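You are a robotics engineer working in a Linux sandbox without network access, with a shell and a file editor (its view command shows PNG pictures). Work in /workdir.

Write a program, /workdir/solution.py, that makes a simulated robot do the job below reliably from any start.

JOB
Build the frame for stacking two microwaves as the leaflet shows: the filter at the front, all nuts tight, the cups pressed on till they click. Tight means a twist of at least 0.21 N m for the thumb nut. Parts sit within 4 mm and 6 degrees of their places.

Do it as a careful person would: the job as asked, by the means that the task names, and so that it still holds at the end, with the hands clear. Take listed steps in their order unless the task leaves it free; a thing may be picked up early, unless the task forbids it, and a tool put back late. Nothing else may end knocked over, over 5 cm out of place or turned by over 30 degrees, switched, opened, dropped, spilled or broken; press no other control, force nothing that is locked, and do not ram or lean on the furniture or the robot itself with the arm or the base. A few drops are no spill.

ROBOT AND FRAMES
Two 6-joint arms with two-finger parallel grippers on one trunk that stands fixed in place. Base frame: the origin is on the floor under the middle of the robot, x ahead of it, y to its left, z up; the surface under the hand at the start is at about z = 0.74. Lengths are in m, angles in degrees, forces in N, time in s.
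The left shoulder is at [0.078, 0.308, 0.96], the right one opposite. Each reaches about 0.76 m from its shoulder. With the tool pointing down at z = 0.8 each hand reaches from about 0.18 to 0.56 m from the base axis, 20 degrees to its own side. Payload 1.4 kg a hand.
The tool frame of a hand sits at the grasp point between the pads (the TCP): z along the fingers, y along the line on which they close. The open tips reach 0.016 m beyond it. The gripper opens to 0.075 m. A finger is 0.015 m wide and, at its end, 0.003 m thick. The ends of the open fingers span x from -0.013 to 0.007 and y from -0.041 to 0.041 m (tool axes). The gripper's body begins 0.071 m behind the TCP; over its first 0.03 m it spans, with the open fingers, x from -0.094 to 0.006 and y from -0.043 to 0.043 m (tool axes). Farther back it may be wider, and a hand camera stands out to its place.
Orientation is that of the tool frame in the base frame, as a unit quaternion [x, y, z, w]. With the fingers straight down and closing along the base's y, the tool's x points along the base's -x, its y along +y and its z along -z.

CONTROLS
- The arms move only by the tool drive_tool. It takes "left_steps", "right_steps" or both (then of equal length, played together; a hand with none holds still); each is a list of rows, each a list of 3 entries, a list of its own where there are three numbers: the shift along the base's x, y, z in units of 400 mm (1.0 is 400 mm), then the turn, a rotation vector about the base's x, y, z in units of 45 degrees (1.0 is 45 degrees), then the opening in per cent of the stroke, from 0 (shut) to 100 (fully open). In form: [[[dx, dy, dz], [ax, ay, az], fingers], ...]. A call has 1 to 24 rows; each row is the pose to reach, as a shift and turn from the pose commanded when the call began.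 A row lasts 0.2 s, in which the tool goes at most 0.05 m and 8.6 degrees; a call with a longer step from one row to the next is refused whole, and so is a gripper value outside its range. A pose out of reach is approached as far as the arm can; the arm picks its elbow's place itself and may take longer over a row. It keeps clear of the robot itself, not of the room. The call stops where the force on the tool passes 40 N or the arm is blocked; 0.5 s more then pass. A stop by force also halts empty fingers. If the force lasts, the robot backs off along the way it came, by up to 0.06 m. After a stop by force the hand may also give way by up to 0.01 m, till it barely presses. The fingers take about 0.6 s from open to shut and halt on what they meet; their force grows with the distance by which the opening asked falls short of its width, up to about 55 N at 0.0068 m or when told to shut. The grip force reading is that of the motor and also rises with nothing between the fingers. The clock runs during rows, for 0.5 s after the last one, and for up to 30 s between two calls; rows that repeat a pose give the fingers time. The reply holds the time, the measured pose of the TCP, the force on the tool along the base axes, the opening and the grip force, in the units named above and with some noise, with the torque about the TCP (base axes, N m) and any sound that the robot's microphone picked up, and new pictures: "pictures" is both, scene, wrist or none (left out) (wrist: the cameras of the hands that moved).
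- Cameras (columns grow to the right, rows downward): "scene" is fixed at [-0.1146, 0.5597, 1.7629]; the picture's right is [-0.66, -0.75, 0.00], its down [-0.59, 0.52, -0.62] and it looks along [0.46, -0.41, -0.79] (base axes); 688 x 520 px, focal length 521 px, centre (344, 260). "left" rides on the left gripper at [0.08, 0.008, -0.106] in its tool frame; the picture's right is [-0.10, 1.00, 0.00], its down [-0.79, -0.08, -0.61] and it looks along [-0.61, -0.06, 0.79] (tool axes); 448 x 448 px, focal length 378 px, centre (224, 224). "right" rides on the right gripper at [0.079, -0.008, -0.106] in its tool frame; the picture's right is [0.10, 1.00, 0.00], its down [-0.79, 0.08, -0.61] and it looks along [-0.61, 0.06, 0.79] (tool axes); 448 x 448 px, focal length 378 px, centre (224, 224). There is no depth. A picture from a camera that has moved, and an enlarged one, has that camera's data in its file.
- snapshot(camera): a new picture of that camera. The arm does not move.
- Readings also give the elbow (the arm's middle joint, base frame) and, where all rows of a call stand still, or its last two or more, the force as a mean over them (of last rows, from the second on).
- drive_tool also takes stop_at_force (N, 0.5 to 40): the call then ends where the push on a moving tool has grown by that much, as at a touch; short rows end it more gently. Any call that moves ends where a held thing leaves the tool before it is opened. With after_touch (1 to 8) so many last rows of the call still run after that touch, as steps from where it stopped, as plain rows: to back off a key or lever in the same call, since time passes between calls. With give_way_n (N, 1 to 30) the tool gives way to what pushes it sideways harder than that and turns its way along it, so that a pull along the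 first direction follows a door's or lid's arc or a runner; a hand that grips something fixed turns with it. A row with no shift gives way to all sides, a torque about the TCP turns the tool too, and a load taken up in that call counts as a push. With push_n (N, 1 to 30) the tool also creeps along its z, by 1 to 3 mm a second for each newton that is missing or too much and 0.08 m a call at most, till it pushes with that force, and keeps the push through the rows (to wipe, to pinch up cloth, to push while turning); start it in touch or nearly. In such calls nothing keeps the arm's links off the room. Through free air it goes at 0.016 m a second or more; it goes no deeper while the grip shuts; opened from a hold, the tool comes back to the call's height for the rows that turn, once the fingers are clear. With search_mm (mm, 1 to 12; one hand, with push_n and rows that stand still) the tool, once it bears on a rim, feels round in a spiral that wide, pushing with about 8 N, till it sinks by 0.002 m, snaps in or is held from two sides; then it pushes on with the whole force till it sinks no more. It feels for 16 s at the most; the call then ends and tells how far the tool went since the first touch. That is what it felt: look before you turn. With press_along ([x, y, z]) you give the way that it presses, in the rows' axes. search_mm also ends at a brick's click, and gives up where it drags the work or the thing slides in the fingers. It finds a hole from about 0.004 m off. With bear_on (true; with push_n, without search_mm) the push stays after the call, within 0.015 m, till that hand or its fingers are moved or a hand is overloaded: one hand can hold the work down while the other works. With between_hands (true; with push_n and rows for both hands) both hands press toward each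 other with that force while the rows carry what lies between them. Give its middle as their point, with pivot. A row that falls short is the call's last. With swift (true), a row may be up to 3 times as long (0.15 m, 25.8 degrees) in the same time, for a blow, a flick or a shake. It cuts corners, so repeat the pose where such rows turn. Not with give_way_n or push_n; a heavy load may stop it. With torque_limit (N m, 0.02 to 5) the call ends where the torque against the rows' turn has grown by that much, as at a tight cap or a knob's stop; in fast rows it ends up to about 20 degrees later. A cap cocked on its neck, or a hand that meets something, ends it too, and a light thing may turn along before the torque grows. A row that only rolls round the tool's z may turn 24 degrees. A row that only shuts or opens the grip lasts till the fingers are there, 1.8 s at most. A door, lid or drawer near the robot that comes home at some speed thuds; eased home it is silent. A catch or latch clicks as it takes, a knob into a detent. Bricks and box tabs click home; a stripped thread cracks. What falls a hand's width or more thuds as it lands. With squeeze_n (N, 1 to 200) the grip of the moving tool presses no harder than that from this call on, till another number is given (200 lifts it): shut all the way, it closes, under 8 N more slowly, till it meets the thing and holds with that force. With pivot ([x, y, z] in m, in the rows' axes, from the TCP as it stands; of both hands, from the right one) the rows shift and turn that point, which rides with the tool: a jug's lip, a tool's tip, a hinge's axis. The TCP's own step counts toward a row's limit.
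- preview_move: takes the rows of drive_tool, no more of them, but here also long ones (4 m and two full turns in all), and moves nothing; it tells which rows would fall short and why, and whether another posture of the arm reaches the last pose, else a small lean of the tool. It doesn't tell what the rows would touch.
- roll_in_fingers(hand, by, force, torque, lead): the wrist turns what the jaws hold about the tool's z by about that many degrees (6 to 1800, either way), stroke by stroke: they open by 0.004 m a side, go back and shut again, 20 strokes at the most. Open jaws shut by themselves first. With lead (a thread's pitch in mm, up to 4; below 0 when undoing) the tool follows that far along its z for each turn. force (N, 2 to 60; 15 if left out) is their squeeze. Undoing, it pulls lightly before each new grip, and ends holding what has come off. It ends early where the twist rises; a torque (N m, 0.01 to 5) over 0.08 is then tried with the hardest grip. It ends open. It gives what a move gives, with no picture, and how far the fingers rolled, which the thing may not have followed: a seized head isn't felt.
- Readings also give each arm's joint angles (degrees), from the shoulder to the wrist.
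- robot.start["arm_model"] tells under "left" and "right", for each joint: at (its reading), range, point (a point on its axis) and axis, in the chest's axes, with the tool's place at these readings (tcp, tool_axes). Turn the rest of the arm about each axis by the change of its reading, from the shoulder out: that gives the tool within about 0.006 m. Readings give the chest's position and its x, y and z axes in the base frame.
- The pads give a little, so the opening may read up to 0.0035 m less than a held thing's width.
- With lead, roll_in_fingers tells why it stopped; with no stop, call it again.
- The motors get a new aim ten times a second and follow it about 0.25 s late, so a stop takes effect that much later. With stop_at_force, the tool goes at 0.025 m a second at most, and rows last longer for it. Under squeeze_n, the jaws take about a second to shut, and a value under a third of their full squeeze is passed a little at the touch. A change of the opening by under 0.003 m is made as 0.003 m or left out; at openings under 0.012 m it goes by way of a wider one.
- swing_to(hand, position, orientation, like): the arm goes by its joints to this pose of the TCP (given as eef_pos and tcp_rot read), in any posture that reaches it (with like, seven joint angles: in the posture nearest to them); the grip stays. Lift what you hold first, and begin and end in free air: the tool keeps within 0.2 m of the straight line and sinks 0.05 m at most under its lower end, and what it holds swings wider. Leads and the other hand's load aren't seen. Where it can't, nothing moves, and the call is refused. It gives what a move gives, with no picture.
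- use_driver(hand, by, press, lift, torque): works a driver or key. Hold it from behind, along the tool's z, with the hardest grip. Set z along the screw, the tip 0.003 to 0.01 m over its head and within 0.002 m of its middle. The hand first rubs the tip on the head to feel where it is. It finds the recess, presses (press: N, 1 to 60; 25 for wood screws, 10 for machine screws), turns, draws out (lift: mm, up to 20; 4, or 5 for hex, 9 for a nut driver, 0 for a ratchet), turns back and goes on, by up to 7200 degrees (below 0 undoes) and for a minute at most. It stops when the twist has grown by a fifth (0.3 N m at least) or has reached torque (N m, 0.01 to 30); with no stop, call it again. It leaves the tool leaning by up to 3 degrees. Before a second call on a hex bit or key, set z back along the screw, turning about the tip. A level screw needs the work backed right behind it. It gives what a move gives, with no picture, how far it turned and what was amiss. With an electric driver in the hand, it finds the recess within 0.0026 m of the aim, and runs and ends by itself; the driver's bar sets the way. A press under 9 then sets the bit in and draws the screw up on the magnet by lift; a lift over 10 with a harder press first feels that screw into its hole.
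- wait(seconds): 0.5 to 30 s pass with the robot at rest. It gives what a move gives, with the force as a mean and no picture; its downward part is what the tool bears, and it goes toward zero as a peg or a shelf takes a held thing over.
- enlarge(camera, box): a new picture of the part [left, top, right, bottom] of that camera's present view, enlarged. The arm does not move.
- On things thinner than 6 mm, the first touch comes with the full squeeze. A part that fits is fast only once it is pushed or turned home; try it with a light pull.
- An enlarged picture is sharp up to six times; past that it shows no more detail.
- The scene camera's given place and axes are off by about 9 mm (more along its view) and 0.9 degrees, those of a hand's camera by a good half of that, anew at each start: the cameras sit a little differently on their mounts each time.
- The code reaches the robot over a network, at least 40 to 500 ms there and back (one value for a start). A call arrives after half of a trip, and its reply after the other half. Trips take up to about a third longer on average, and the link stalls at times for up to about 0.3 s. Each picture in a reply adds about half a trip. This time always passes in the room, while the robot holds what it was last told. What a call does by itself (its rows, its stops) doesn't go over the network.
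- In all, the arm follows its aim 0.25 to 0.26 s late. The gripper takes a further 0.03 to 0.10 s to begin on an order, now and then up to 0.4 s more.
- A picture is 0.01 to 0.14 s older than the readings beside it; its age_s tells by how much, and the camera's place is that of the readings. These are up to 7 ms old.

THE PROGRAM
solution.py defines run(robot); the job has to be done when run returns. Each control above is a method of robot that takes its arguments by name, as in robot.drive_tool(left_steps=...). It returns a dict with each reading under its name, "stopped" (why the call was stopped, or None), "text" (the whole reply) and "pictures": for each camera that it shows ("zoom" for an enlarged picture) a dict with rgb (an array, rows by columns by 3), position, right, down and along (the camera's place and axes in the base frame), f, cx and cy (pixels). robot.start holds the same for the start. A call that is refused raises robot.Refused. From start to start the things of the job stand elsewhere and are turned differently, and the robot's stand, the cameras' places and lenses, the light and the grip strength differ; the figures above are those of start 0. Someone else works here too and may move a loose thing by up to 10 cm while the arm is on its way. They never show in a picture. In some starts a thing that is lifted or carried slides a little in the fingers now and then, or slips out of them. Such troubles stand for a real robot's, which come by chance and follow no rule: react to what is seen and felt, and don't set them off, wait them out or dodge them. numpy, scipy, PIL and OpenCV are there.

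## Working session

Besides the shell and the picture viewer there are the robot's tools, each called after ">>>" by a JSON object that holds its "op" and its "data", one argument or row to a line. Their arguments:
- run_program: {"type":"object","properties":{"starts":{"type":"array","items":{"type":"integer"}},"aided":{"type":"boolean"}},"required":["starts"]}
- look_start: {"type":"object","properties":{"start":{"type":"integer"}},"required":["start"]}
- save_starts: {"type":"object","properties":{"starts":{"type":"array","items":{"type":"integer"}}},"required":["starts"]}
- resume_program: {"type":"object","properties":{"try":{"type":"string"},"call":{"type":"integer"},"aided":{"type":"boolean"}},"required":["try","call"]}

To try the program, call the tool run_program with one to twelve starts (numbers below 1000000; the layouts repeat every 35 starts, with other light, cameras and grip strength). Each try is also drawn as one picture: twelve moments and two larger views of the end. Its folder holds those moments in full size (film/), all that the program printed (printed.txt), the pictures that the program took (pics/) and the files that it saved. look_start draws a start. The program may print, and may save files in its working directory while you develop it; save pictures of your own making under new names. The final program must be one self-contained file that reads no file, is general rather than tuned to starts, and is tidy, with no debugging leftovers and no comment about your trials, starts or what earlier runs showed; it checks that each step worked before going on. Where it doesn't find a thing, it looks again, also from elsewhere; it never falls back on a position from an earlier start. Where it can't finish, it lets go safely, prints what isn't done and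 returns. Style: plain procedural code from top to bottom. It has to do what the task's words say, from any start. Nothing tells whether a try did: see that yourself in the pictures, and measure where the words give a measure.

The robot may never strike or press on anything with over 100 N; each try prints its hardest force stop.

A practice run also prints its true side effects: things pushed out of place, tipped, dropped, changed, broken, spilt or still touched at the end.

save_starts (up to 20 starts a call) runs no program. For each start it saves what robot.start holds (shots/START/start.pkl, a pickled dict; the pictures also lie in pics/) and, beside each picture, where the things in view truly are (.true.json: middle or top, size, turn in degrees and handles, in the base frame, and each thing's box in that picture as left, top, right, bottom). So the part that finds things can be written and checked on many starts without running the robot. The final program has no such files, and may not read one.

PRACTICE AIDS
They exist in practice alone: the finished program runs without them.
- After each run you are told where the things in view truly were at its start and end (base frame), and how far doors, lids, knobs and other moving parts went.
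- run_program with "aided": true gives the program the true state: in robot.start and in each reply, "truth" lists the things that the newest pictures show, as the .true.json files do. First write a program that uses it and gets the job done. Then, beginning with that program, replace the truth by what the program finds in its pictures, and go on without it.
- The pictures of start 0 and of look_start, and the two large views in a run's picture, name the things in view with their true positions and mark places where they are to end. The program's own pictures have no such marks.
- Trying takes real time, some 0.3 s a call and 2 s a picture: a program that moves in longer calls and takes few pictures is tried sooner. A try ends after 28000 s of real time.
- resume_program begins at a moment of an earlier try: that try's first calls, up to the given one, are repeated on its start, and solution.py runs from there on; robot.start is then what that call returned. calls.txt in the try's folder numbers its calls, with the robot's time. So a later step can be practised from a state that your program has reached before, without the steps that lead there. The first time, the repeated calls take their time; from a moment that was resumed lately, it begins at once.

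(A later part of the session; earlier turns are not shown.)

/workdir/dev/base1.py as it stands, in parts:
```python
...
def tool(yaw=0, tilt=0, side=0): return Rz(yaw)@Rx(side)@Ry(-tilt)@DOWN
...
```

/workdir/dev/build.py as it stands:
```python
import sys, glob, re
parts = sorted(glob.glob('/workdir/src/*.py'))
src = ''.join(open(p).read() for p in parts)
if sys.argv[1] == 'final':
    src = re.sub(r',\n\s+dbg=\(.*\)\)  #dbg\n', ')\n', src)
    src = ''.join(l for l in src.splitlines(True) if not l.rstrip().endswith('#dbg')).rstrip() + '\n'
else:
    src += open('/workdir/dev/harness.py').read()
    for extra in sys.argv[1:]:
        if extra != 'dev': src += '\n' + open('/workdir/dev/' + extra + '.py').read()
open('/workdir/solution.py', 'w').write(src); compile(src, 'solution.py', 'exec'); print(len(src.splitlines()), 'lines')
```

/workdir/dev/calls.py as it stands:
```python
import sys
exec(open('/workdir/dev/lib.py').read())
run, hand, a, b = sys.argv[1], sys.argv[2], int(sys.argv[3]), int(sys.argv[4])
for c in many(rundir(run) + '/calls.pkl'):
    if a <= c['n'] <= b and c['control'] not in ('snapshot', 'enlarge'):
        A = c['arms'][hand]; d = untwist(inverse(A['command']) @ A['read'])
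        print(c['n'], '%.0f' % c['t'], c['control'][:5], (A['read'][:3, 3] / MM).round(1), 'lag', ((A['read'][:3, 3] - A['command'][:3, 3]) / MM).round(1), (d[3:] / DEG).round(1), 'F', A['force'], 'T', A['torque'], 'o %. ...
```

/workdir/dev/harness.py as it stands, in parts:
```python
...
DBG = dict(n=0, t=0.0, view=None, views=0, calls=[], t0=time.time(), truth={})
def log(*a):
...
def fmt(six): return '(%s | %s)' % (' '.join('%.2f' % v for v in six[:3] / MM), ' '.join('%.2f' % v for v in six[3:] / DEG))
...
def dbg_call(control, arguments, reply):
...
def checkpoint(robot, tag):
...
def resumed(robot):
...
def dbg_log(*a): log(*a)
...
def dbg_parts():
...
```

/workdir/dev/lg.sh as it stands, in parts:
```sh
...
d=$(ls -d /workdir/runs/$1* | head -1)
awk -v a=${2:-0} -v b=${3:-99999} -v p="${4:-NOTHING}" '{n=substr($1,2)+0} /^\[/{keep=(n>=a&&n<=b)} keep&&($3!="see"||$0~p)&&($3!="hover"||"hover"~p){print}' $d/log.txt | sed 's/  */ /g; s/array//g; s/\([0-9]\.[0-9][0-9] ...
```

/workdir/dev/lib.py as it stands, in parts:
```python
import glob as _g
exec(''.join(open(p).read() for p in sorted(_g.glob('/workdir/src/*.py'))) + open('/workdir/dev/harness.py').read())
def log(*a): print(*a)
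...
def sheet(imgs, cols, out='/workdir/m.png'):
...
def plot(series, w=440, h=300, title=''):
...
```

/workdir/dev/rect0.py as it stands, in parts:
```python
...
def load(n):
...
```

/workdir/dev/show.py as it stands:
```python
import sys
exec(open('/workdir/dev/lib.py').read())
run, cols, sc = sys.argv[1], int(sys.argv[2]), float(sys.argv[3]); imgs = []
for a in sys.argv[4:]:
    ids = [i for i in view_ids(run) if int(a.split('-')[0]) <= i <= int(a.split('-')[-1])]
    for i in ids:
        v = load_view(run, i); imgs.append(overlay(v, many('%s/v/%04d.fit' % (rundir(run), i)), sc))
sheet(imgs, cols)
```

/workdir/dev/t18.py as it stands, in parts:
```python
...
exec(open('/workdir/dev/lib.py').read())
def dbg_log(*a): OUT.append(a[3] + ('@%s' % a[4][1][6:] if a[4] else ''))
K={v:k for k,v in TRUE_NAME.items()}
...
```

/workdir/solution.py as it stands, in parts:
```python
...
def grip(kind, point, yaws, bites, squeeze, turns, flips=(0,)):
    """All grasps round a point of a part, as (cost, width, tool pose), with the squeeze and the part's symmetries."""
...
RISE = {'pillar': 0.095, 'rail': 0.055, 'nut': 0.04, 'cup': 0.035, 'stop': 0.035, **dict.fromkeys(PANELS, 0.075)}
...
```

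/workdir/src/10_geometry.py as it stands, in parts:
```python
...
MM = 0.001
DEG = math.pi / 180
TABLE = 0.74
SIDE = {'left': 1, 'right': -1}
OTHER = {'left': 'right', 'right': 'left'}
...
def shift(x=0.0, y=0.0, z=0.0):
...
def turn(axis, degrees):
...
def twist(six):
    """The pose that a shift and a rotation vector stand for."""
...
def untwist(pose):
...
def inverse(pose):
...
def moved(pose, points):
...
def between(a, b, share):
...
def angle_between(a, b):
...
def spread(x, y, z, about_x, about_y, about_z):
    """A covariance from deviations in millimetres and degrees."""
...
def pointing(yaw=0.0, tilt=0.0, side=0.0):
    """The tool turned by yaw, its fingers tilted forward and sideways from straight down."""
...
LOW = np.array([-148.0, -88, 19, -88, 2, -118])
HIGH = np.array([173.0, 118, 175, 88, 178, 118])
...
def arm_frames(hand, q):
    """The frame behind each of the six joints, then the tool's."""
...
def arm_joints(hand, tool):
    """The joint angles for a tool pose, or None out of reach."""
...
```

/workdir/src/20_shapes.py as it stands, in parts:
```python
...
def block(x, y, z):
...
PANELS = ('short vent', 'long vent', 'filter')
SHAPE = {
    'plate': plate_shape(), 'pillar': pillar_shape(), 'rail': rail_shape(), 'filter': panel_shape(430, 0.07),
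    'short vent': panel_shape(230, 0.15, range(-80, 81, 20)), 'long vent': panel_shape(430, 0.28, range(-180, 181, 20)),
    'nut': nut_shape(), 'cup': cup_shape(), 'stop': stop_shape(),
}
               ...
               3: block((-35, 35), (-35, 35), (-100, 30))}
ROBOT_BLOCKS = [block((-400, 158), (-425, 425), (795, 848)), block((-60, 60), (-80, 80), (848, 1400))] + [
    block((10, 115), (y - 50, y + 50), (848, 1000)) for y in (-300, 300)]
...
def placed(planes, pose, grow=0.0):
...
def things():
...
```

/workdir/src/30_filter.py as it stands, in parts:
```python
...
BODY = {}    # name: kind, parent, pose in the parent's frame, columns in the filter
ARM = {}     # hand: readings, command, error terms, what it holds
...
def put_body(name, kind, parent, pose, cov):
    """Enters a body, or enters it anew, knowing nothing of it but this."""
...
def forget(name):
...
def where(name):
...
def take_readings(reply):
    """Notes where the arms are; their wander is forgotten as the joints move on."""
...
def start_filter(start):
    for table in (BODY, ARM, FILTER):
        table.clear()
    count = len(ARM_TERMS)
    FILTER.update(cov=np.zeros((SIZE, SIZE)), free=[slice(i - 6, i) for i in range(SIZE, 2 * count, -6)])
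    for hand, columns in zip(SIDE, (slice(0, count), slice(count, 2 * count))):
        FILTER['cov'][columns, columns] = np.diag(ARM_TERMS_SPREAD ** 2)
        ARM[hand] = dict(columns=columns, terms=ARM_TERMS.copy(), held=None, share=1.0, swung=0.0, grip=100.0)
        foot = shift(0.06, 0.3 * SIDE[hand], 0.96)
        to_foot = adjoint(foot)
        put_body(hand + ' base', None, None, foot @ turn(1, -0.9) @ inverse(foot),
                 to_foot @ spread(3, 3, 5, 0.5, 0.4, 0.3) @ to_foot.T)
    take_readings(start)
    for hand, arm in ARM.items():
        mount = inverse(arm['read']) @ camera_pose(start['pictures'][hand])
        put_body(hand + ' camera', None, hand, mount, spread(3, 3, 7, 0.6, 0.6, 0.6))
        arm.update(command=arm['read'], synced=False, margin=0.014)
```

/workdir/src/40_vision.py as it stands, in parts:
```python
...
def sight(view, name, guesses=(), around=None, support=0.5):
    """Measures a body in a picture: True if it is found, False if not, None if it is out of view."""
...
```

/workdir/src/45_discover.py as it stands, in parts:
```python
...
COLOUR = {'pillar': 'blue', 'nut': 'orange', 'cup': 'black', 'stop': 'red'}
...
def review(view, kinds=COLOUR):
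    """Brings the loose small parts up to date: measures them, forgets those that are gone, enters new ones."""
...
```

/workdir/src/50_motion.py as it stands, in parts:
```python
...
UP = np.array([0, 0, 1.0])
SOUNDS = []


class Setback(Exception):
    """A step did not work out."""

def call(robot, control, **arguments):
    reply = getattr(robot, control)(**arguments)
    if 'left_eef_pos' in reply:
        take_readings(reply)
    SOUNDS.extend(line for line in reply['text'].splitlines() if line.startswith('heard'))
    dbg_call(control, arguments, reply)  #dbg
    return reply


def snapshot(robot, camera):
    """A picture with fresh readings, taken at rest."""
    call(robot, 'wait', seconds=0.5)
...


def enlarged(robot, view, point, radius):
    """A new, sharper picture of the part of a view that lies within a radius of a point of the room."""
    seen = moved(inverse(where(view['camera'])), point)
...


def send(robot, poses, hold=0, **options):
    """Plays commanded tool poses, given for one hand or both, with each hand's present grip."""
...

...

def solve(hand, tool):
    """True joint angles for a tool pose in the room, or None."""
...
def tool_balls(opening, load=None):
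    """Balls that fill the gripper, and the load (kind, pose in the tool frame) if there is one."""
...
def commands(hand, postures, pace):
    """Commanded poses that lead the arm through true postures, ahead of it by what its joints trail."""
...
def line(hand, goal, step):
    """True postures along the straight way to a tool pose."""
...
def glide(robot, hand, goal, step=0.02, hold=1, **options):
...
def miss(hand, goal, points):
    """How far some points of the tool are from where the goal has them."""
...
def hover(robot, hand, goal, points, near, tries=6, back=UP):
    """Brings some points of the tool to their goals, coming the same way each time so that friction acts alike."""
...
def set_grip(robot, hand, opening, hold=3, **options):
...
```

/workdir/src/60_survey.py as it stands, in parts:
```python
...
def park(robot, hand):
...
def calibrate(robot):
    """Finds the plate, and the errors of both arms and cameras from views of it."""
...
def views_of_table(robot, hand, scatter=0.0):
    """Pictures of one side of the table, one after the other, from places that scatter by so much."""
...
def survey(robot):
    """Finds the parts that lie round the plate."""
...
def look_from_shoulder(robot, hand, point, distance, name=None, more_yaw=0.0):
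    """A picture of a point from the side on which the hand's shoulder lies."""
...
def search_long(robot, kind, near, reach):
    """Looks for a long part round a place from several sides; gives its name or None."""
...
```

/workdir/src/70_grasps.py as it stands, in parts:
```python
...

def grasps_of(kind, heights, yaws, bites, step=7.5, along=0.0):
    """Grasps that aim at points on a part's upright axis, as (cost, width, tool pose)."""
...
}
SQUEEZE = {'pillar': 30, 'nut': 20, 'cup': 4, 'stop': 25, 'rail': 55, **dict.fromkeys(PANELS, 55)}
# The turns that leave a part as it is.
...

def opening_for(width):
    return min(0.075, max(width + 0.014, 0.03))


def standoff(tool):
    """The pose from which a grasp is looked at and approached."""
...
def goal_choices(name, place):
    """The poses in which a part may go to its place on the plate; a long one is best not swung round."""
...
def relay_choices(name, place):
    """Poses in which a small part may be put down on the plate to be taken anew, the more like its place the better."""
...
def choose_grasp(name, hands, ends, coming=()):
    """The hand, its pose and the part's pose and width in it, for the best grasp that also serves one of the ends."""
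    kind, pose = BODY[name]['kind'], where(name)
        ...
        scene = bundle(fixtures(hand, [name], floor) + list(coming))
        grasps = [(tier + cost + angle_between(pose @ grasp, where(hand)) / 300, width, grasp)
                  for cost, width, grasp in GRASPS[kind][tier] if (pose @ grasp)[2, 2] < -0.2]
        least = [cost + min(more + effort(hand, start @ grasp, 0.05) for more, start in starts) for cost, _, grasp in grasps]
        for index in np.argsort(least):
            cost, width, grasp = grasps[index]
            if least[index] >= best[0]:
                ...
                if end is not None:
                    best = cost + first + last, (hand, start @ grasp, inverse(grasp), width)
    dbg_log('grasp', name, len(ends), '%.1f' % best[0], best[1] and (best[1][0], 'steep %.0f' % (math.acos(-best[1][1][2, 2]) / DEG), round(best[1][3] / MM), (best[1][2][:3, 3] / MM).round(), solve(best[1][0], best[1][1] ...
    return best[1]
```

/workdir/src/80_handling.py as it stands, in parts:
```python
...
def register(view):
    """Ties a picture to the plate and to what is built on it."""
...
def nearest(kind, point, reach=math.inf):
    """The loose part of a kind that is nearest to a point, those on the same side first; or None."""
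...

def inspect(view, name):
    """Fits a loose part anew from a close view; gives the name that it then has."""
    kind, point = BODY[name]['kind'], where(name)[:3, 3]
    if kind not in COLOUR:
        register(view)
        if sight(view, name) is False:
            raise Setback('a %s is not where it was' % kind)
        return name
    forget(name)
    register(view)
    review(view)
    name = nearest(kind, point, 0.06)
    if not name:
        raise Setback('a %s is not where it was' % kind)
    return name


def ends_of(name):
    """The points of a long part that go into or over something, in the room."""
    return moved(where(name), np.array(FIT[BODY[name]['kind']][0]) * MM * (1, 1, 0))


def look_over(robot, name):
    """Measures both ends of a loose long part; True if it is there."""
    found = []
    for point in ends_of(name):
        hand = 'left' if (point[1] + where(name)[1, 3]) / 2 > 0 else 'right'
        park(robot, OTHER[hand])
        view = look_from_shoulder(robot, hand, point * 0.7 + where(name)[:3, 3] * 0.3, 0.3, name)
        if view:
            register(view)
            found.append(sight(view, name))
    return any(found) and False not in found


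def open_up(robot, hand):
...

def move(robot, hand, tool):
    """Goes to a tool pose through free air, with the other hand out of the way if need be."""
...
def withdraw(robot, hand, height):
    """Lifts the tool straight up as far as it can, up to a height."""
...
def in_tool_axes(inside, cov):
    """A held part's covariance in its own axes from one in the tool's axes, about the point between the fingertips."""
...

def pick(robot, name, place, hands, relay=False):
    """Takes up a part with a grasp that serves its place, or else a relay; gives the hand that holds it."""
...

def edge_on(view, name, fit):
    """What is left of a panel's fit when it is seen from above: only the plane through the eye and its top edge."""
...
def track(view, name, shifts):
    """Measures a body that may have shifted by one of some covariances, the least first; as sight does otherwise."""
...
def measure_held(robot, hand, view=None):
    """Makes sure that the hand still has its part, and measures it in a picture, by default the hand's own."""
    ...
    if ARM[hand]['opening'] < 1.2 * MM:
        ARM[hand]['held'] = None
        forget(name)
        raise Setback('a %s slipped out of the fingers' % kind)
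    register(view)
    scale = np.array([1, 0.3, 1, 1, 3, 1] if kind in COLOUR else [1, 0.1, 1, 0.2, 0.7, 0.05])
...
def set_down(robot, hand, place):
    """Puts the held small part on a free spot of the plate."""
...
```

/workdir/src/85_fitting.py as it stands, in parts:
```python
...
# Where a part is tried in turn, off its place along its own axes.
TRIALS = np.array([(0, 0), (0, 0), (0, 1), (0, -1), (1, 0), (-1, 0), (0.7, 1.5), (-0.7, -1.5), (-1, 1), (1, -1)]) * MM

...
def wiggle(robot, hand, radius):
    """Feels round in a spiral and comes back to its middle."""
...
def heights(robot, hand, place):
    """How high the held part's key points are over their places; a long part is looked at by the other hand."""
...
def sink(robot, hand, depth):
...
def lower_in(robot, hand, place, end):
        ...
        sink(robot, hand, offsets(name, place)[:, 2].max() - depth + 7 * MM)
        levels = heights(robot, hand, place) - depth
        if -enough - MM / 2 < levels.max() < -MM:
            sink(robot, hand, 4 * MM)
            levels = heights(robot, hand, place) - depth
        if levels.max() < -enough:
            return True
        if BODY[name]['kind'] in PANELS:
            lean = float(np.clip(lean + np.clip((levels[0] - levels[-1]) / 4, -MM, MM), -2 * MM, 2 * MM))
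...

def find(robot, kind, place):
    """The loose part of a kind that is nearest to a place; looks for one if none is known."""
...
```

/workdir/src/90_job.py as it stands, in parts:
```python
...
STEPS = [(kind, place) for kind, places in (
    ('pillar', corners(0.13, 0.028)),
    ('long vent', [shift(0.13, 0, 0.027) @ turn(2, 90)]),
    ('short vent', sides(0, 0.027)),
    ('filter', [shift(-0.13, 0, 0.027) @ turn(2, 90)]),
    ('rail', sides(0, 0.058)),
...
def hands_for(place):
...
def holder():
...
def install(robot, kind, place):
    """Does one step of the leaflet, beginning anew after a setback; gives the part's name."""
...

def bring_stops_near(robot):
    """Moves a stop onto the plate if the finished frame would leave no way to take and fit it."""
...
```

```bash
cd /workdir; for s in 0 7 16; do grep -h "grasp long\|closed long\|closed filter\|closed short" -A0 runs/034_start$s/log.txt | sed 's/array//g; s/  */ /g' | cut -c1-140 | head -8; grep -A1 "closed long" runs/034_start$s/log.txt | grep lifted | cut -c1-140; done; python3 dev/calls.py 034_start0 left 345 372 | sed 's/  */ /g' | cut -c1-140 | head -5; python3 dev/show.py 034_start16 3 1 540-552
```

```text
[367 568s] grasp long vent 1 22 18.3 ('right', 'steep 61', 3, ([11., 0., 24.]), ([ 18., 76., 47., 7., 51., -69.]))
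--
[372 579s] grasp long vent 1 22 18.0 ('right', 'steep 61', 3, ([11., 0., 24.]), ([ 18., 76., 46., 7., 52., -68.]))
--
[376 588s] closed long vent 1 2.1 of 3.0 54.7 (-6.72 -5.15 -0.52 | 0.44 -0.60 -0.68)
[377 590s] lifted [ -7.8526  -2.3033 -40.5146] [4.3768 3.8252 8.2508] [ 3.1  0.8 -2.1]
[274 462s] grasp long vent 1 22 8.3 ('left', 'steep 31', 3, ([-5., 0., 23.]), ([12., 70., 49., 38., 70., 98.]))
--
[278 468s] grasp long vent 1 22 7.9 ('left', 'steep 31', 3, ([-5., 0., 23.]), ([12., 70., 49., 37., 70., 98.]))
--
[281 474s] closed long vent 1 2.7 of 3.0 50.8 (1.85 1.47 -1.87 | 0.23 1.06 -0.28)
--
[311 522s] grasp long vent 1 22 8.8 ('left', 'steep 38', 3, ([ 7., 0., 23.]), ([ 17., 67., 51., 32., 66., -76.]))
--
[320 541s] lifted [ -8.2817   1.1428 -12.6632] [1.6688 3.3564 4.1004] [-3.2  0.6 -1.9]
[234 391s] grasp long vent 1 22 6.7 ('left', 'steep 60', 3, ([12., 0., 26.]), ([ 19., 73., 48., 21., 39., -48.]))
--
[246 414s] grasp long vent 1 22 6.6 ('left', 'steep 60', 3, ([12., 0., 26.]), ([ 19., 73., 48., 21., 39., -48.]))
--
[249 419s] grasp long vent 1 22 6.3 ('left', 'steep 60', 3, ([12., 0., 26.]), ([ 19., 72., 49., 21., 39., -48.]))
--
[253 427s] closed long vent 1 2.8 of 3.0 53.8 (-1.09 -0.82 -0.81 | 0.22 -0.32 0.24)
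--
[254 430s] lifted [ -4.1141   3.1175 -24.3977] [3.2264 0.1278 7.5919] [ 8.6 -3.9 -3.2]
345 535 wait [ 267.8 446.6 1084.8] lag [1.9 0.9 0.7] [ 0.5 -0.9 0. ] F [-0.5 0.6 0.4] T [0.01, -0.01, 0.01] o 51.7 0.0
347 538 drive [ 267.8 446.6 1084.8] lag [1.9 0.9 0.7] [ 0.5 -0.9 0. ] F [-0.3 0.7 -0.4] T [0.01, -0.02, 0.01] o 51.7 0.1
348 539 drive [ 267.8 446.6 1084.8] lag [1.9 0.9 0.7] [ 0.5 -0.9 0. ] F [-0.3 -0.4 -0.6] T [0.02, -0.03, 0.02] o 51.7 0.0
349 540 wait [ 267.8 446.6 1084.8] lag [1.9 0.9 0.7] [ 0.5 -0.9 0. ] F [-0.9 -1. -1.4] T [-0.02, -0.01, 0.0] o 51.7 0.1
351 544 drive [ 267.8 446.6 1084.8] lag [1.9 0.9 0.7] [ 0.5 -0.9 0. ] F [ 1.4 0.1 -0.6] T [0.02, -0.02, 0.0] o 51.7 0.0
```

View /workdir/m.png

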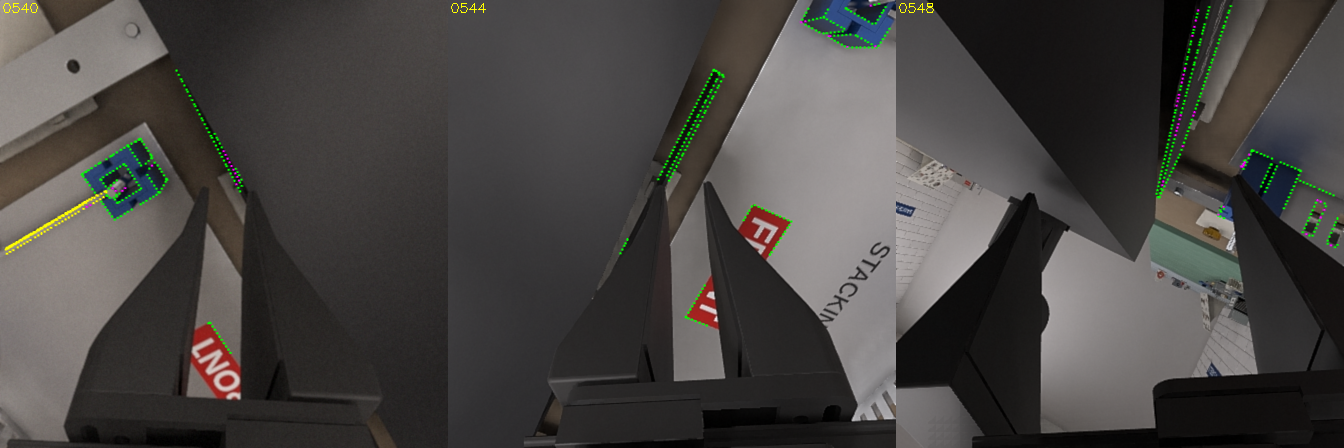

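```bash
cd /workdir; cat > dev/e22.py <<'EOF'
def run(robot):
    start_filter(robot.start); out = []
    rng = np.random.default_rng(5)
    for hand, o in (('left', 0.012), ('left', 0.026)):
        set_grip(robot, hand, o); s = SIDE[hand]; before = ARM[hand]['read']; n = 0
        while n < 170:
            att = turn(1, rng.uniform(5, 68)) @ turn(2, -90 + rng.uniform(-5, 5)) @ pointing(0, rng.uniform(-30, 50))
            y, z = s * rng.uniform(-0.1, 0.13), rng.uniform(0.765, 0.83)
            a, b = shift(0.22, y, z) @ att, shift(0.14, y, z) @ att
            qs = [arm_joints(hand, between(a, b, t)) for t in (0, 0.3, 0.6, 0.8)]
            if any(q is None or (q < LOW + 4).any() or (q > HIGH - 4).any() for q in qs): continue
            q0 = ARM[hand]['q']; top = arm_joints(hand, shift(0.05, 0, 0.1) @ a)
            if top is None: continue
            way = [arm_frames(hand, q0 + (top - q0) * t)[6] for t in (0.33, 0.66, 1)]
            rows = [[((p[:3, 3] - before[:3, 3]) / 0.4).tolist(), (untwist(p @ inverse(before))[3:] / (45 * DEG)).tolist(), o / .00075] for p in way + [a] + [between(a, b, t) for t in np.arange(1, 21) / 20]]
            try: r = robot.preview_move(**{hand + '_steps': rows})
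            except robot.Refused as e: print(e); n += 1; continue
            out.append((hand, a, b, r['text'], ARM[hand]['opening'])); n += 1
    pickle.dump(out, open('prev.pkl', 'wb'))
EOF
python3 dev/build.py e22
cat > dev/t31.py <<'EOF'
exec(open('/workdir/dev/lib.py').read())
import re
from scipy.optimize import least_squares
D = pickle.load(open(sorted(_g.glob('/workdir/runs/*/prev.pkl'))[-1], 'rb')); P = []; O = []
for hand, a, b, t, o in D:
    m = re.search(r"row (\d+): the arm would meet the robot's body; short by ([\d.]+) m and ([\d.]+)", t)
    if m and int(m[1]) > 4: P.append(between(a, b, (int(m[1]) - 4) / 20 - float(m[2]) / 0.08)); O.append(o)
P = np.array(P); O = np.array(O); print(len(D), len(P)); pickle.dump((P, O), open('/tmp/PO.pkl', 'wb'))
def d(p, balls):
    C = moved(p[1], balls[:, :3]); e = np.stack([C[:, 0] - .158, C[:, 2] - .848, p[0] - C[:, 2]], -1)
    return np.linalg.norm(np.maximum(e, 0), axis=-1) + np.minimum(e.max(-1), 0) - balls[:, 3]
for zb in (.76, .78, .795, .805, .815, .825):
    r = np.array([d((zb, p), tool_balls(o)).min() for p, o in zip(P, O)]) / MM; print(zb, np.percentile(r, [0, 5, 25, 50, 75, 95, 100]).round(1))
tips = np.array([moved(p, [(0, -o / 2, .016), (0, o / 2, .016)]) for p, o in zip(P, O)]); tips = tips[np.arange(len(P)), tips[:, :, 0].argmin(1)]
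lean = np.degrees(np.arcsin(-P[:, 0, 2]))
sheet([plot([(tips[k, 0], tips[k, 2]) for k in (lean < 20, (lean >= 20) & (lean < 35), (lean >= 35) & (lean < 50), lean >= 50)], 700, 500, 'near tip at the limit; lean <20 red, <35 blue, <50 green')], 1)
EOF
```

```text
2253 lines
```

>>> {"op": "run_program", "data": {
  "starts": [16]
}}

```text
start 16: the program ran to its end; ended at 24 s after 342 calls; force stops 0; side effects: none; picture: runs/037_start16/film.png
truly, at the start (base frame, m): stacking plate middle [0.374, -0.004, 0.781], turned -91.0 degrees; air filter middle [0.175, -0.062, 0.772], turned -93.0 degrees; short vent panel middle [0.499, 0.393, 0.772], turned 0.0 degrees; top rail middle [0.507, 0.318, 0.768], turned -90.0 degrees; rear stop middle [0.154, 0.513, 0.764], turned -173.0 degrees; corner pillar middle [0.223, 0.347, 0.765], turned -120.0 degrees; corner pillar middle [0.602, 0.469, 0.765], turned 166.0 degrees; long vent panel middle [0.613, -0.015, 0.772], turned -84.0 degrees; short vent panel middle [0.36, -0.402, 0.772], turned -3.0 degrees; top rail middle [0.373, -0.327, 0.768], turned -93.0 degrees; corner pillar middle [0.174, -0.529, 0.765], turned -63.0 degrees; corner pillar middle [0.484, -0.587, 0.769], turned -125.0 degrees; thumb nut middle [0.248, 0.537, 0.755], turned -90.0 degrees; foot cup middle [0.403, 0.54, 0.757], turned -90.0 degrees; thumb nut middle [0.313, 0.537, 0.755], turned -90.0 degrees; foot cup middle [0.403, 0.47, 0.757], turned -90.0 degrees
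truly, at the end (base frame, m): stacking plate middle [0.374, -0.004, 0.781], turned -91.0 degrees; air filter middle [0.175, -0.062, 0.772], turned -93.0 degrees; short vent panel middle [0.499, 0.393, 0.772], turned 0.0 degrees; top rail middle [0.507, 0.318, 0.768], turned -90.0 degrees; rear stop middle [0.154, 0.513, 0.764], turned -173.0 degrees; corner pillar middle [0.223, 0.347, 0.765], turned -120.0 degrees; corner pillar middle [0.602, 0.469, 0.765], turned 166.0 degrees; long vent panel middle [0.613, -0.015, 0.772], turned -84.0 degrees; short vent panel middle [0.36, -0.402, 0.772], turned -3.0 degrees; top rail middle [0.373, -0.327, 0.768], turned -93.0 degrees; corner pillar middle [0.174, -0.529, 0.765], turned -63.0 degrees; corner pillar middle [0.484, -0.587, 0.769], turned -125.0 degrees; thumb nut middle [0.248, 0.537, 0.755], turned -90.0 degrees; foot cup middle [0.403, 0.54, 0.757], turned -90.0 degrees; thumb nut middle [0.313, 0.537, 0.755], turned -90.0 degrees; foot cup middle [0.403, 0.47, 0.757], turned -90.0 degrees
```

```bash
cd /workdir; python3 dev/t31.py
```

```text
340 232
0.76 [-11.3  -5.5  -0.7   4.6   7.8  10.   12. ]
0.78 [-7.3 -3.3  0.7  4.6  7.8 10.  12. ]
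0.795 [-6.3 -3.2  2.4  6.6  7.9 10.  12. ]
0.805 [-6.3 -3.2  2.7  8.   9.8 11.8 13.9]
0.815 [-6.3 -3.2  2.9  8.4 11.  15.8 20.8]
0.825 [-6.3 -3.2  3.7  9.  12.5 19.7 27.6]
```

View /workdir/m.png

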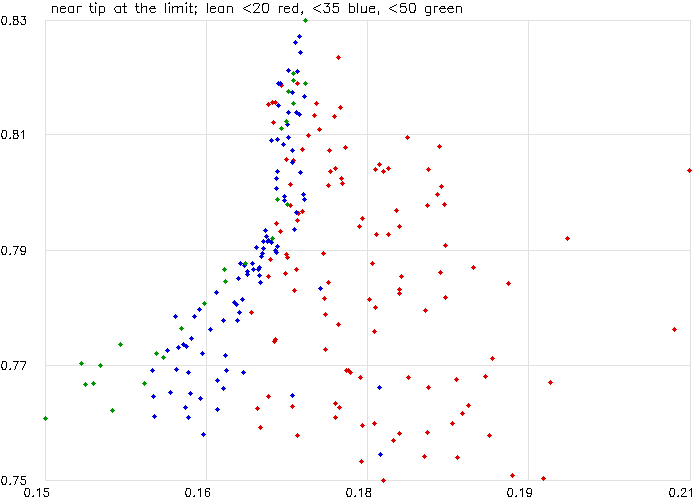

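```bash
cd /workdir; python3 - <<'EOF'
def sub(path, old, new, count=1):
    s = open(path).read(); assert s.count(old) >= 1, (path, old); open(path, 'w').write(s.replace(old, new, count))
sub('src/20_shapes.py', "(795, 848)", "(798, 848)")
sub('src/30_filter.py', "margin=0.014", "margin=0.008")
G = 'src/70_grasps.py'
s = open(G).read(); a = s.index('def grasps_of'); b = s.index('SQUEEZE = ')
s = s[:a] + '''def grasps_of(kind, aims, yaws, bites, step=7.5, play=14):
    """Grasps that aim at some points (x, z) of a part, as (cost, width, opening, tool pose)."""
    form, grasps = SHAPE[kind], []
    for x, z in aims:
        for yaw, tilt, _ in block(yaws, np.arange(-180, 180, step), (0,)):
            aim = shift(x * MM, 0, z * MM) @ pointing(yaw, tilt)
            planes = placed(form['solids'][0], inverse(aim))
            entry = min(offset / normal for normal, offset in planes[:, 2:] if normal < -1e-6)
            width = np.ptp(moved(inverse(aim), form['corners'])[:, 1])
            cost = abs(x) / 60 + (0 if kind in ('nut', 'cup') else abs((yaw + 45) % 90 - 45) / 5)
            grasps += [(cost + 0.1 * rank ** 2, width, width + play * MM, aim @ shift(z=bite * MM - entry - FINGERTIP))
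                       for rank, bite in enumerate(bites)]
    return grasps


FINGERTIP = 0.016
ROUND, SQUARE, OBLONG = range(0, 360, 15), range(0, 360, 90), (0, 180)
# For each kind: the usual grasps, then those kept for parts that are hard to get at.
GRASPS = {
    'pillar': [grasps_of('pillar', [(0, 0)], ROUND, (30, 22, 15, 10)),
               grasps_of('pillar', [(0, 9), (0, 16)], ROUND, (22, 15, 10), 4)],
    'nut': [grasps_of('nut', [(0, 2)], ROUND, (12, 9, 7)), grasps_of('nut', [(0, 4)], ROUND, (16, 12, 8), 4, 10)],
    'cup': [grasps_of('cup', [(0, 0)], ROUND, (14, 12, 10)), grasps_of('cup', [(0, 4)], ROUND, (22, 16, 11), 4, 10)],
    'stop': [grasps_of('stop', [(0, 13)], ROUND, (20, 15, 11, 8)),
             grasps_of('stop', [(0, 2), (0, 16), (0, 19)], ROUND, (15, 11, 8), 4)],
    'rail': [grasps_of('rail', [(13, 0)], OBLONG, (17, 12, 9))],
    **{kind: [grasps_of(kind, [(0, 14)], OBLONG, (22, 17), play=27)] for kind in PANELS},
}
GRASPS['filter'].append(grasps_of('filter', [(x, 14) for x in range(-160, 161, 40)], OBLONG, (13,), play=15))
''' + s[b:]
s = s.replace('''def opening_for(width):
    return min(0.075, max(width + 0.014, 0.03))


''', '')
s = s.replace("""(tier + cost + angle_between(pose @ grasp, where(hand)) / 300, width, grasp)
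                  for cost, width, grasp in""", """(tier + cost + angle_between(pose @ grasp, where(hand)) / 300, width, opening, grasp)
                  for cost, width, opening, grasp in""")
s = s.replace("for cost, _, grasp in grasps]", "for cost, *_, grasp in grasps]").replace("cost, width, grasp = grasps[index]", "cost, width, opening, grasp = grasps[index]")
s = s.replace("opening_for(width)", "opening").replace("inverse(grasp), width)", "inverse(grasp), width, opening)")
s = s.replace("The hand, its pose and the part's pose and width in it, for", "The hand, its pose, the part's pose and width in it and the opening, for")
s = s.replace("(best[1][2][:3, 3] / MM).round(), solve", "'lean %.0f' % angle_between(best[1][1] @ best[1][2], pose), (best[1][2][:3, 3] / MM).round(), solve")
open(G, 'w').write(s)
EOF
sed -i "s/OUT.append(a\[3\] + ('@%s' % a\[4\]\[1\]\[6:\] if a\[4\] else ''))/OUT.append(a[3] + ('@%s' % a[4][1][6:] + (',L%s,%d' % (a[4][3][5:], np.abs(a[4][4]).max()) if a[4][3][5:] != '0' else '') if a[4] else ''))/" dev/t18.py
(time python3 dev/t18.py 6 7 11 12 13 14) 2>&1 | grep -v "^$\|user\|sys" & python3 dev/t18.py 16 15 17 18 19; wait
```

```text
16 0.374 lo:6.9@60,L3,26 fi:9.6@19,L18,157 nu:0.7@0/s23 nu:s23 cu:0.9@15/p15 cu:p5 st:1.0@23
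15 0.429 pi:5.1@15 lo:8.1@32,L24,18 nu:1.4@23/s21 nu:s23 cu:1.9@30/p30 cu:p20 st:2.8@38 st:inf/9.2@17
17 0.434 pi:5.6@52 lo:9.6@35,L27,18 nu:1.1@15/s23 nu:s21 cu:1.8@30/p25 cu:p30 st:2.1@38 st:2.6@38
6 0.412 lo:8.2@36,L21,23 fi:7.3@23,L18,27 nu:0.8@0/s23 nu:s23 cu:1.3@23/p20 cu:p20 st:1.5@30
7 0.394 lo:8.2@30,L21,23 fi:6.4@17,L15,27 nu:0.7@0/s23 nu:s23 cu:0.9@15/p15 cu:p20 st:1.3@23 st:6.8@38
11 0.435 lo:9.2@55,L18,19 nu:1.1@8/s21 nu:s23 cu:1.8@30/p25 cu:p25 st:10.3@53 st:3.9@53
12 0.490 pi:4.1@53 lo:17.6@49,L45,23 nu:1.7@23/s19 nu:s15 cu:2.4@38/p35 cu:p40 st:3.0@45 st:4.3@53
13 0.441 lo:10.7@56,L24,19 nu:0.9@0/s23 nu:s21 cu:1.8@30/p25 cu:p30 st:6.6@45 st:2.2@38
14 0.430 lo:7.4@26,L21,18 nu:1.0@0/s23 nu:s21 cu:1.8@30/p25 cu:p30 st:10.2@53 st:2.4@38
real	1m23.138s
18 0.399 lo:7.4@40,L15,23 nu:0.7@0/s23 nu:s23 cu:1.3@23/p20 cu:p20 st:5.7@30 st:1.6@30
19 0.449 lo:13.6@46,L36,23 nu:1.4@23/s21 nu:s21 cu:1.8@30/p30 cu:p30 st:inf/8.4@23 st:2.3@38
```

```bash
cd /workdir; python3 - <<'EOF'
def sub(path, old, new, count=1):
    s = open(path).read(); assert s.count(old) >= 1, (path, old); open(path, 'w').write(s.replace(old, new, count))
def cut(path, a, b, new):
    s = open(path).read(); i = s.index(a); j = s.index(b, i) if b else len(s); open(path, 'w').write(s[:i] + new + s[j:])
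M = 'src/50_motion.py'
sub(M, "SOUNDS = []\n", "SOUNDS = []\nMISSED = {}  # kind: where a part was when it fell, or where it was looked for in vain\n")
cut(M, "def call(robot", "def snapshot", '''def lost(name, how):
    """Gives up a part that is not where it should be; the setback to raise."""
    kind = BODY[name]['kind']
    MISSED[kind] = where(name)
    if BODY[name]['parent'] in SIDE:
        ARM[BODY[name]['parent']]['held'] = None
    forget(name)
    return Setback('a %s %s' % (kind, how))


def call(robot, control, **arguments):
    try:
        reply = getattr(robot, control)(**arguments)
    except robot.Refused as refusal:
        raise Setback('%s was refused: %s' % (control, refusal))
    if 'left_eef_pos' in reply:
        take_readings(reply)
    SOUNDS.extend(line for line in reply['text'].splitlines() if line.startswith('heard'))
    dbg_call(control, arguments, reply)  #dbg
    return reply


''')
cut(M, "def enlarged(", "def send(", "")
cut(M, "def send(", "def solve(", '''def send(robot, hand, poses, hold=0, **options):
    """Plays commanded tool poses, with the hand's present grip."""
    arm, poses = ARM[hand], list(poses) + [poses[-1]] * hold
    for first in range(0, len(poses), 24):
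        before, some = arm['command'], poses[first:first + 24]
        options[hand + '_steps'] = [[((pose[:3, 3] - before[:3, 3]) / 0.4).tolist(),
                                     (untwist(pose @ inverse(before))[3:] / (45 * DEG)).tolist(), arm['grip']] for pose in some]
        reply = call(robot, 'drive_tool', pictures='none', **options)
        arm['command'] = some[-1]
        if reply['stopped'] or 'out of reach' in reply['text']:
            arm.update(command=arm['read'], synced=False)
            break
    if arm['held'] and arm['opening'] < 1.2 * MM:
        raise lost(arm['held'], 'slipped out of the fingers')
    return reply


def synchronise(robot, hand):
    """Makes the commanded pose known again after a stop; the tool must be in free air."""
    arm = ARM[hand]
    if not arm['synced']:
        arm['synced'] = True
        call(robot, 'swing_to', hand=hand, position=arm['command'][:3, 3].tolist(),
             orientation=Rotation.from_matrix(arm['command'][:3, :3]).as_quat().tolist())


''')
import re, glob
for p in glob.glob('src/*.py'):
    s = open(p).read()
    t = re.sub(r"send\(robot, \{hand: (.*)\}(, [^{}]*)?\)\n", lambda m: "send(robot, hand, %s%s)\n" % (m[1], m[2] or ''), s)
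    if t != s: open(p, 'w').write(t)
sub(M, """        send(robot, hand, commands(hand, way, 0.4 if load and load[0] not in COLOUR else 1.0), 1)
""", """        reply = send(robot, hand, commands(hand, way, 0.4 if load and load[0] not in COLOUR else 1.0), 1)
        if reply['stopped']:
            raise Setback('the %s arm was stopped on its way' % hand)
""")
H = 'src/80_handling.py'
cut(H, "def inspect(", "def ends_of", '''def inspect(view, name):
    """Fits a loose part anew from a close view; gives the name that it then has."""
    kind, pose = BODY[name]['kind'], where(name)
    if kind not in COLOUR or pose[2, 3] > TABLE + 0.045:
        register(view)
        if track(view, name, [spread(0.1, 0.1, 0.1, 0.1, 0.1, 0.1), spread(3, 3, 3, 3, 1, 1)]) is False:
            raise lost(name, 'is not where it was')
        return name
    forget(name)
    register(view)
    review(view)
    name = nearest(kind, pose[:3, 3], 0.06)
    if not name:
        MISSED[kind] = pose
        raise Setback('a %s is not where it was' % kind)
    return name


def look_near(robot, point, distance, more_yaw, name=None):
    """A picture of a point by the hand on its side, or None."""
    hand = 'left' if point[1] > 0 else 'right'
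    park(robot, OTHER[hand])
    return look_from_shoulder(robot, hand, point, distance, name, more_yaw)


''')
cut(H, "def look_over(", "def move(", '''def look_over(robot, name):
    """Measures both ends of a loose long part, from aslant; True if it is there."""
    pose, found = where(name), []
    lengthwise = BODY[name]['kind'] in PANELS and abs(pose[0, 0]) > 0.7
    for point, s in zip(ends_of(name), (1, -1)):
        view = look_near(robot, point * 0.7 + pose[:3, 3] * 0.3, 0.3, 55 * s * lengthwise, name)
        if view:
            register(view)
            found.append(sight(view, name))
    return any(found) and False not in found


''')
cut(H, "def pick(", "def edge_on", '''def aim_at(robot, name, place, hands, relay):
    """Brings a hand before a part, and looks at it till the choice of a grasp holds; gives its name and that choice."""
    kind = BODY[name]['kind']
    for attempt in range(6):
        choice = not relay and choose_grasp(name, hands, goal_choices(name, place))
        choice = choice or kind in COLOUR and choose_grasp(name, SIDE, relay_choices(name, place))
        if choice:
            hand, before = choice[0], standoff(choice[1])
            off = max(np.abs(miss(hand, before, (0, 0, 0))).max() / 0.01, angle_between(where(hand), before) / 6)
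            if attempt and off < 1 + attempt:
                return name, choice
            park(robot, OTHER[hand])
            set_grip(robot, hand, choice[4], 0)
            move(robot, hand, before)
            name = inspect(snapshot(robot, hand), name)
        elif attempt < 2:
            view = look_near(robot, where(name)[:3, 3], 0.22, 40 - 80 * attempt, name)
            name = inspect(view, name) if view else name
        else:
            break
    raise Setback('a %s is out of reach' % kind)


def pick(robot, name, place, hands, relay=False):
    """Takes up a part with a grasp that serves its place, or else a relay; gives the hand that holds it."""
    name, (hand, tool, inside, width, opening) = aim_at(robot, name, place, hands, relay)
    kind, arm = BODY[name]['kind'], ARM[hand]
    arm['grip'] = min(100, opening / 0.075 * 100)
    glide(robot, hand, between(tool, standoff(tool), 0.8), 0.01)
    glide(robot, hand, shift(z=0.002) @ tool @ shift(z=-0.015), 0.008, 0)
    glide(robot, hand, tool, 0.006)
    hover(robot, hand, tool, [(0, 0, FINGERTIP)], (3 if kind in PANELS else 1.8) * MM, 2, -tool[:3, 2])
    if np.abs(miss(hand, tool, (0, 0, FINGERTIP))).max() > 7 * MM:
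        arm['margin'] += 1.5 * MM * (not arm['synced'])
        glide(robot, hand, standoff(tool), 0.01)
        raise Setback('the fingers do not get round a %s' % kind)
    set_grip(robot, hand, 0, 2, squeeze_n=SQUEEZE[kind])
    dbg_log('closed', name, '%.1f of %.1f' % (ARM[hand]['opening'] / MM, width / MM), ARM[hand]['squeeze'], fmt(untwist(inverse(tool) @ where(hand))))  #dbg
    if arm['opening'] < max(0.6 * width - 2 * MM, 1.2 * MM):
        set_grip(robot, hand, opening, 1)
        glide(robot, hand, standoff(tool), 0.01)
        raise lost(name, 'is not between the fingers')
    inside = twist(untwist(inverse(where(hand)) @ tool) * (1, 0, 1, 0, 1, 0)) @ inside
    unsure = spread(1.5, 1, 1.2, 3, 3, 5) if kind in COLOUR else spread(3, 0.5, 3, 1, 2, 0.5)
    put_body(name, kind, hand, inside, in_tool_axes(inside, unsure))
    arm.update(held=name, taken=where(name))
    withdraw(robot, hand, max(0.06, RISE[kind]))
    dbg_log('lifted', (ARM[hand]['read'] - ARM[hand]['command'])[:3, 3] / MM, miss(hand, shift(z=max(0.06, RISE[kind])) @ tool, (0, 0, 0)) / MM, ARM[hand]['force'])  #dbg
    measure_held(robot, hand)
    return hand


''')
sub(H, """        ARM[hand]['held'] = None
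        forget(name)
        raise Setback('a %s slipped out of the fingers' % kind)
""", """        raise lost(name, 'slipped out of the fingers')
""")
F = 'src/85_fitting.py'
sub(F, "TRIALS = np.array([(0, 0), (0, 0), (0, 1), (0, -1), (1, 0), (-1, 0), (0.7, 1.5), (-0.7, -1.5), (-1, 1), (1, -1)]) * MM",
       "TRIALS = np.array([(0, 0), (0, 0), (0, 1), (0, -1), (1, 0), (-1, 0)]) * MM")
sub(F, """        levels = heights(robot, hand, place) - depth
        if -enough - MM / 2 < levels.max() < -MM:
            sink(robot, hand, 4 * MM)
            levels = heights(robot, hand, place) - depth
        if levels.max() < -enough:
            return True
""", """        for radius in (0, 4 * MM, 7 * MM):
            if radius:
                wiggle(robot, hand, radius)
            levels = heights(robot, hand, place) - depth
            if -enough - MM / 2 < levels.max() < -MM:
                sink(robot, hand, 4 * MM)
                levels = heights(robot, hand, place) - depth
            if levels.max() < -enough:
                return True
""")
cut(F, "def find(", None, '''def all_known(kind):
    return sum(BODY[name]['kind'] == kind for name in things()) >= sum(step[0] == kind for step in STEPS)


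def find(robot, kind, place):
    """The loose part of a kind that is nearest to a place; looks for those that are missing."""
    point = (where('plate') @ place)[:3, 3]
    if kind not in COLOUR:
        return find_long(robot, kind, place)
    if kind in MISSED:
        spot = (*MISSED.pop(kind)[:2, 3], TABLE + 0.02)
        for distance, more_yaw in ((0.3, 0), (0.4, 50), (0.4, -50)):
            view = not all_known(kind) and look_near(robot, spot, distance, more_yaw)
            if view:
                register(view)
                review(view)
    for scatter in (0.03, 0.06):
        if not nearest(kind, point, math.inf if all_known(kind) else 0.9):
            for hand in sorted(SIDE, key=lambda hand: -SIDE[hand] * place[1, 3]):
                if any(all_known(kind) or nearest(kind, point, 0.9) for _ in views_of_table(robot, hand, scatter)):
                    break
    name = nearest(kind, point)
    if not name:
        raise Setback('no %s is to be found' % kind)
    return name


def find_long(robot, kind, place):
    usual = where('plate') @ place @ shift(y=-0.1 * np.sign((inverse(place)[:3, 3])[1]))
    name = None if kind in MISSED else nearest(kind, usual[:3, 3], 0.6)
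    near = MISSED.pop(kind, usual)
    for attempt in range(3):
        name = name or search_long(robot, kind, near if attempt < 2 else usual, (0.2, 0.15, 40))
        if name and look_over(robot, name):
            return name
        if name:
            near = where(name)
            forget(name)
        name = None
    raise Setback('no %s is to be found' % kind)


''')
EOF
grep -n "send(robot" src/*.py | cut -c1-170; grep -n "open_up\|enlarged" src/*.py
```

```text
src/50_motion.py:44:def send(robot, hand, poses, hold=0, **options):
src/50_motion.py:207:        reply = send(robot, hand, commands(hand, way, 0.4 if load and load[0] not in COLOUR else 1.0), 1)
src/50_motion.py:224:    return send(robot, hand, commands(hand, line(hand, goal, step), 1.0), hold, **options)
src/50_motion.py:234:    return send(robot, hand, [shift(*step) @ ARM[hand]['command'] for step in steps], hold, **options)
src/50_motion.py:250:        send(robot, hand, [between(arm['command'], way[0], 0.5)] + way[1:], 1)
src/50_motion.py:261:    return send(robot, hand, rows_to(hand, before, after, min(pace, travel(before, after) * 8 + 0.01)), 1)
src/50_motion.py:271:    return send(robot, hand, [ARM[hand]['command']], hold, **options)
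src/87_nuts.py:35:    return send(robot, hand, commands(hand, postures, 1.0), 1, **options)
src/87_nuts.py:41:    send(robot, hand, [shift(*centre) @ turn(2, -degrees) @ shift(*-centre) @ arm['command'] for degrees in range(1, 8)], 2)
```

```bash
cd /workdir; python3 - <<'EOF'
def sub(path, old, new, count=1):
    s = open(path).read(); assert s.count(old) >= 1, (path, old); open(path, 'w').write(s.replace(old, new, count))
def cut(path, a, b, new):
    s = open(path).read(); i = s.index(a); j = s.index(b, i) if b else len(s); open(path, 'w').write(s[:i] + new + s[j:])
sub('src/50_motion.py', "if arm['held'] and arm['opening'] < 1.2 * MM:", "if arm['held'] and (arm['opening'] < 1.2 * MM or 'left the tool' in (reply['stopped'] or '')):")
J = 'src/90_job.py'
cut(J, "def bring_stops_near", None, '''def bring_stop_near(robot, place):
    """Moves a stop onto the plate if the finished frame would leave no way to take and fit it; True if there is one."""
    frame = [placed(planes, where('plate') @ spot) for kind, spot in STEPS if kind != 'stop'
             for planes in SHAPE[kind]['solids']]
    for _ in range(6):
        try:
            if not holder():
                name = find(robot, 'stop', place)
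                if choose_grasp(name, hands_for(place), goal_choices(name, place), frame):
                    return True
                pick(robot, name, place, SIDE, relay=True)
            set_down(robot, holder(), place)
        except Setback as setback:
            dbg_log('SETBACK', setback)  #dbg
            if 'out of reach' in str(setback) and not holder():
                break
    return False


def run(robot):
    parts, awkward = [], [place for kind, place in STEPS if kind == 'stop']
    start_filter(robot.start)
    JOB.update(parts=parts, awkward=awkward); was = resumed(robot); parts, awkward = JOB['parts'], JOB['awkward']  #dbg
    try:
        if not was:  #dbg
         calibrate(robot)  #dbg
         survey(robot)  #dbg
         dbg_parts(); checkpoint(robot, 'surveyed')  #dbg
        for kind, place in STEPS[len(parts):]:
            if len(parts) in (0, 5, 8, 9):
                awkward[:] = [spot for spot in awkward if not bring_stop_near(robot, spot)]
            parts.append(install(robot, kind, place))
            checkpoint(robot, '%d %s' % (len(parts), kind))  #dbg
        for hand in SIDE:
            park(robot, hand)
        log('ALL DONE')  #dbg
    except Setback as setback:
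        print('Not finished:', setback)
        log('FAILED', setback)  #dbg
    except Exception:  #dbg
        log('FAILED', traceback.format_exc())  #dbg


''')
EOF
cat >> dev/harness.py <<'EOF'
JOB = {}
DBG['max_setbacks'] = 16
EOF
python3 dev/build.py dev
```

```text
2295 lines
```

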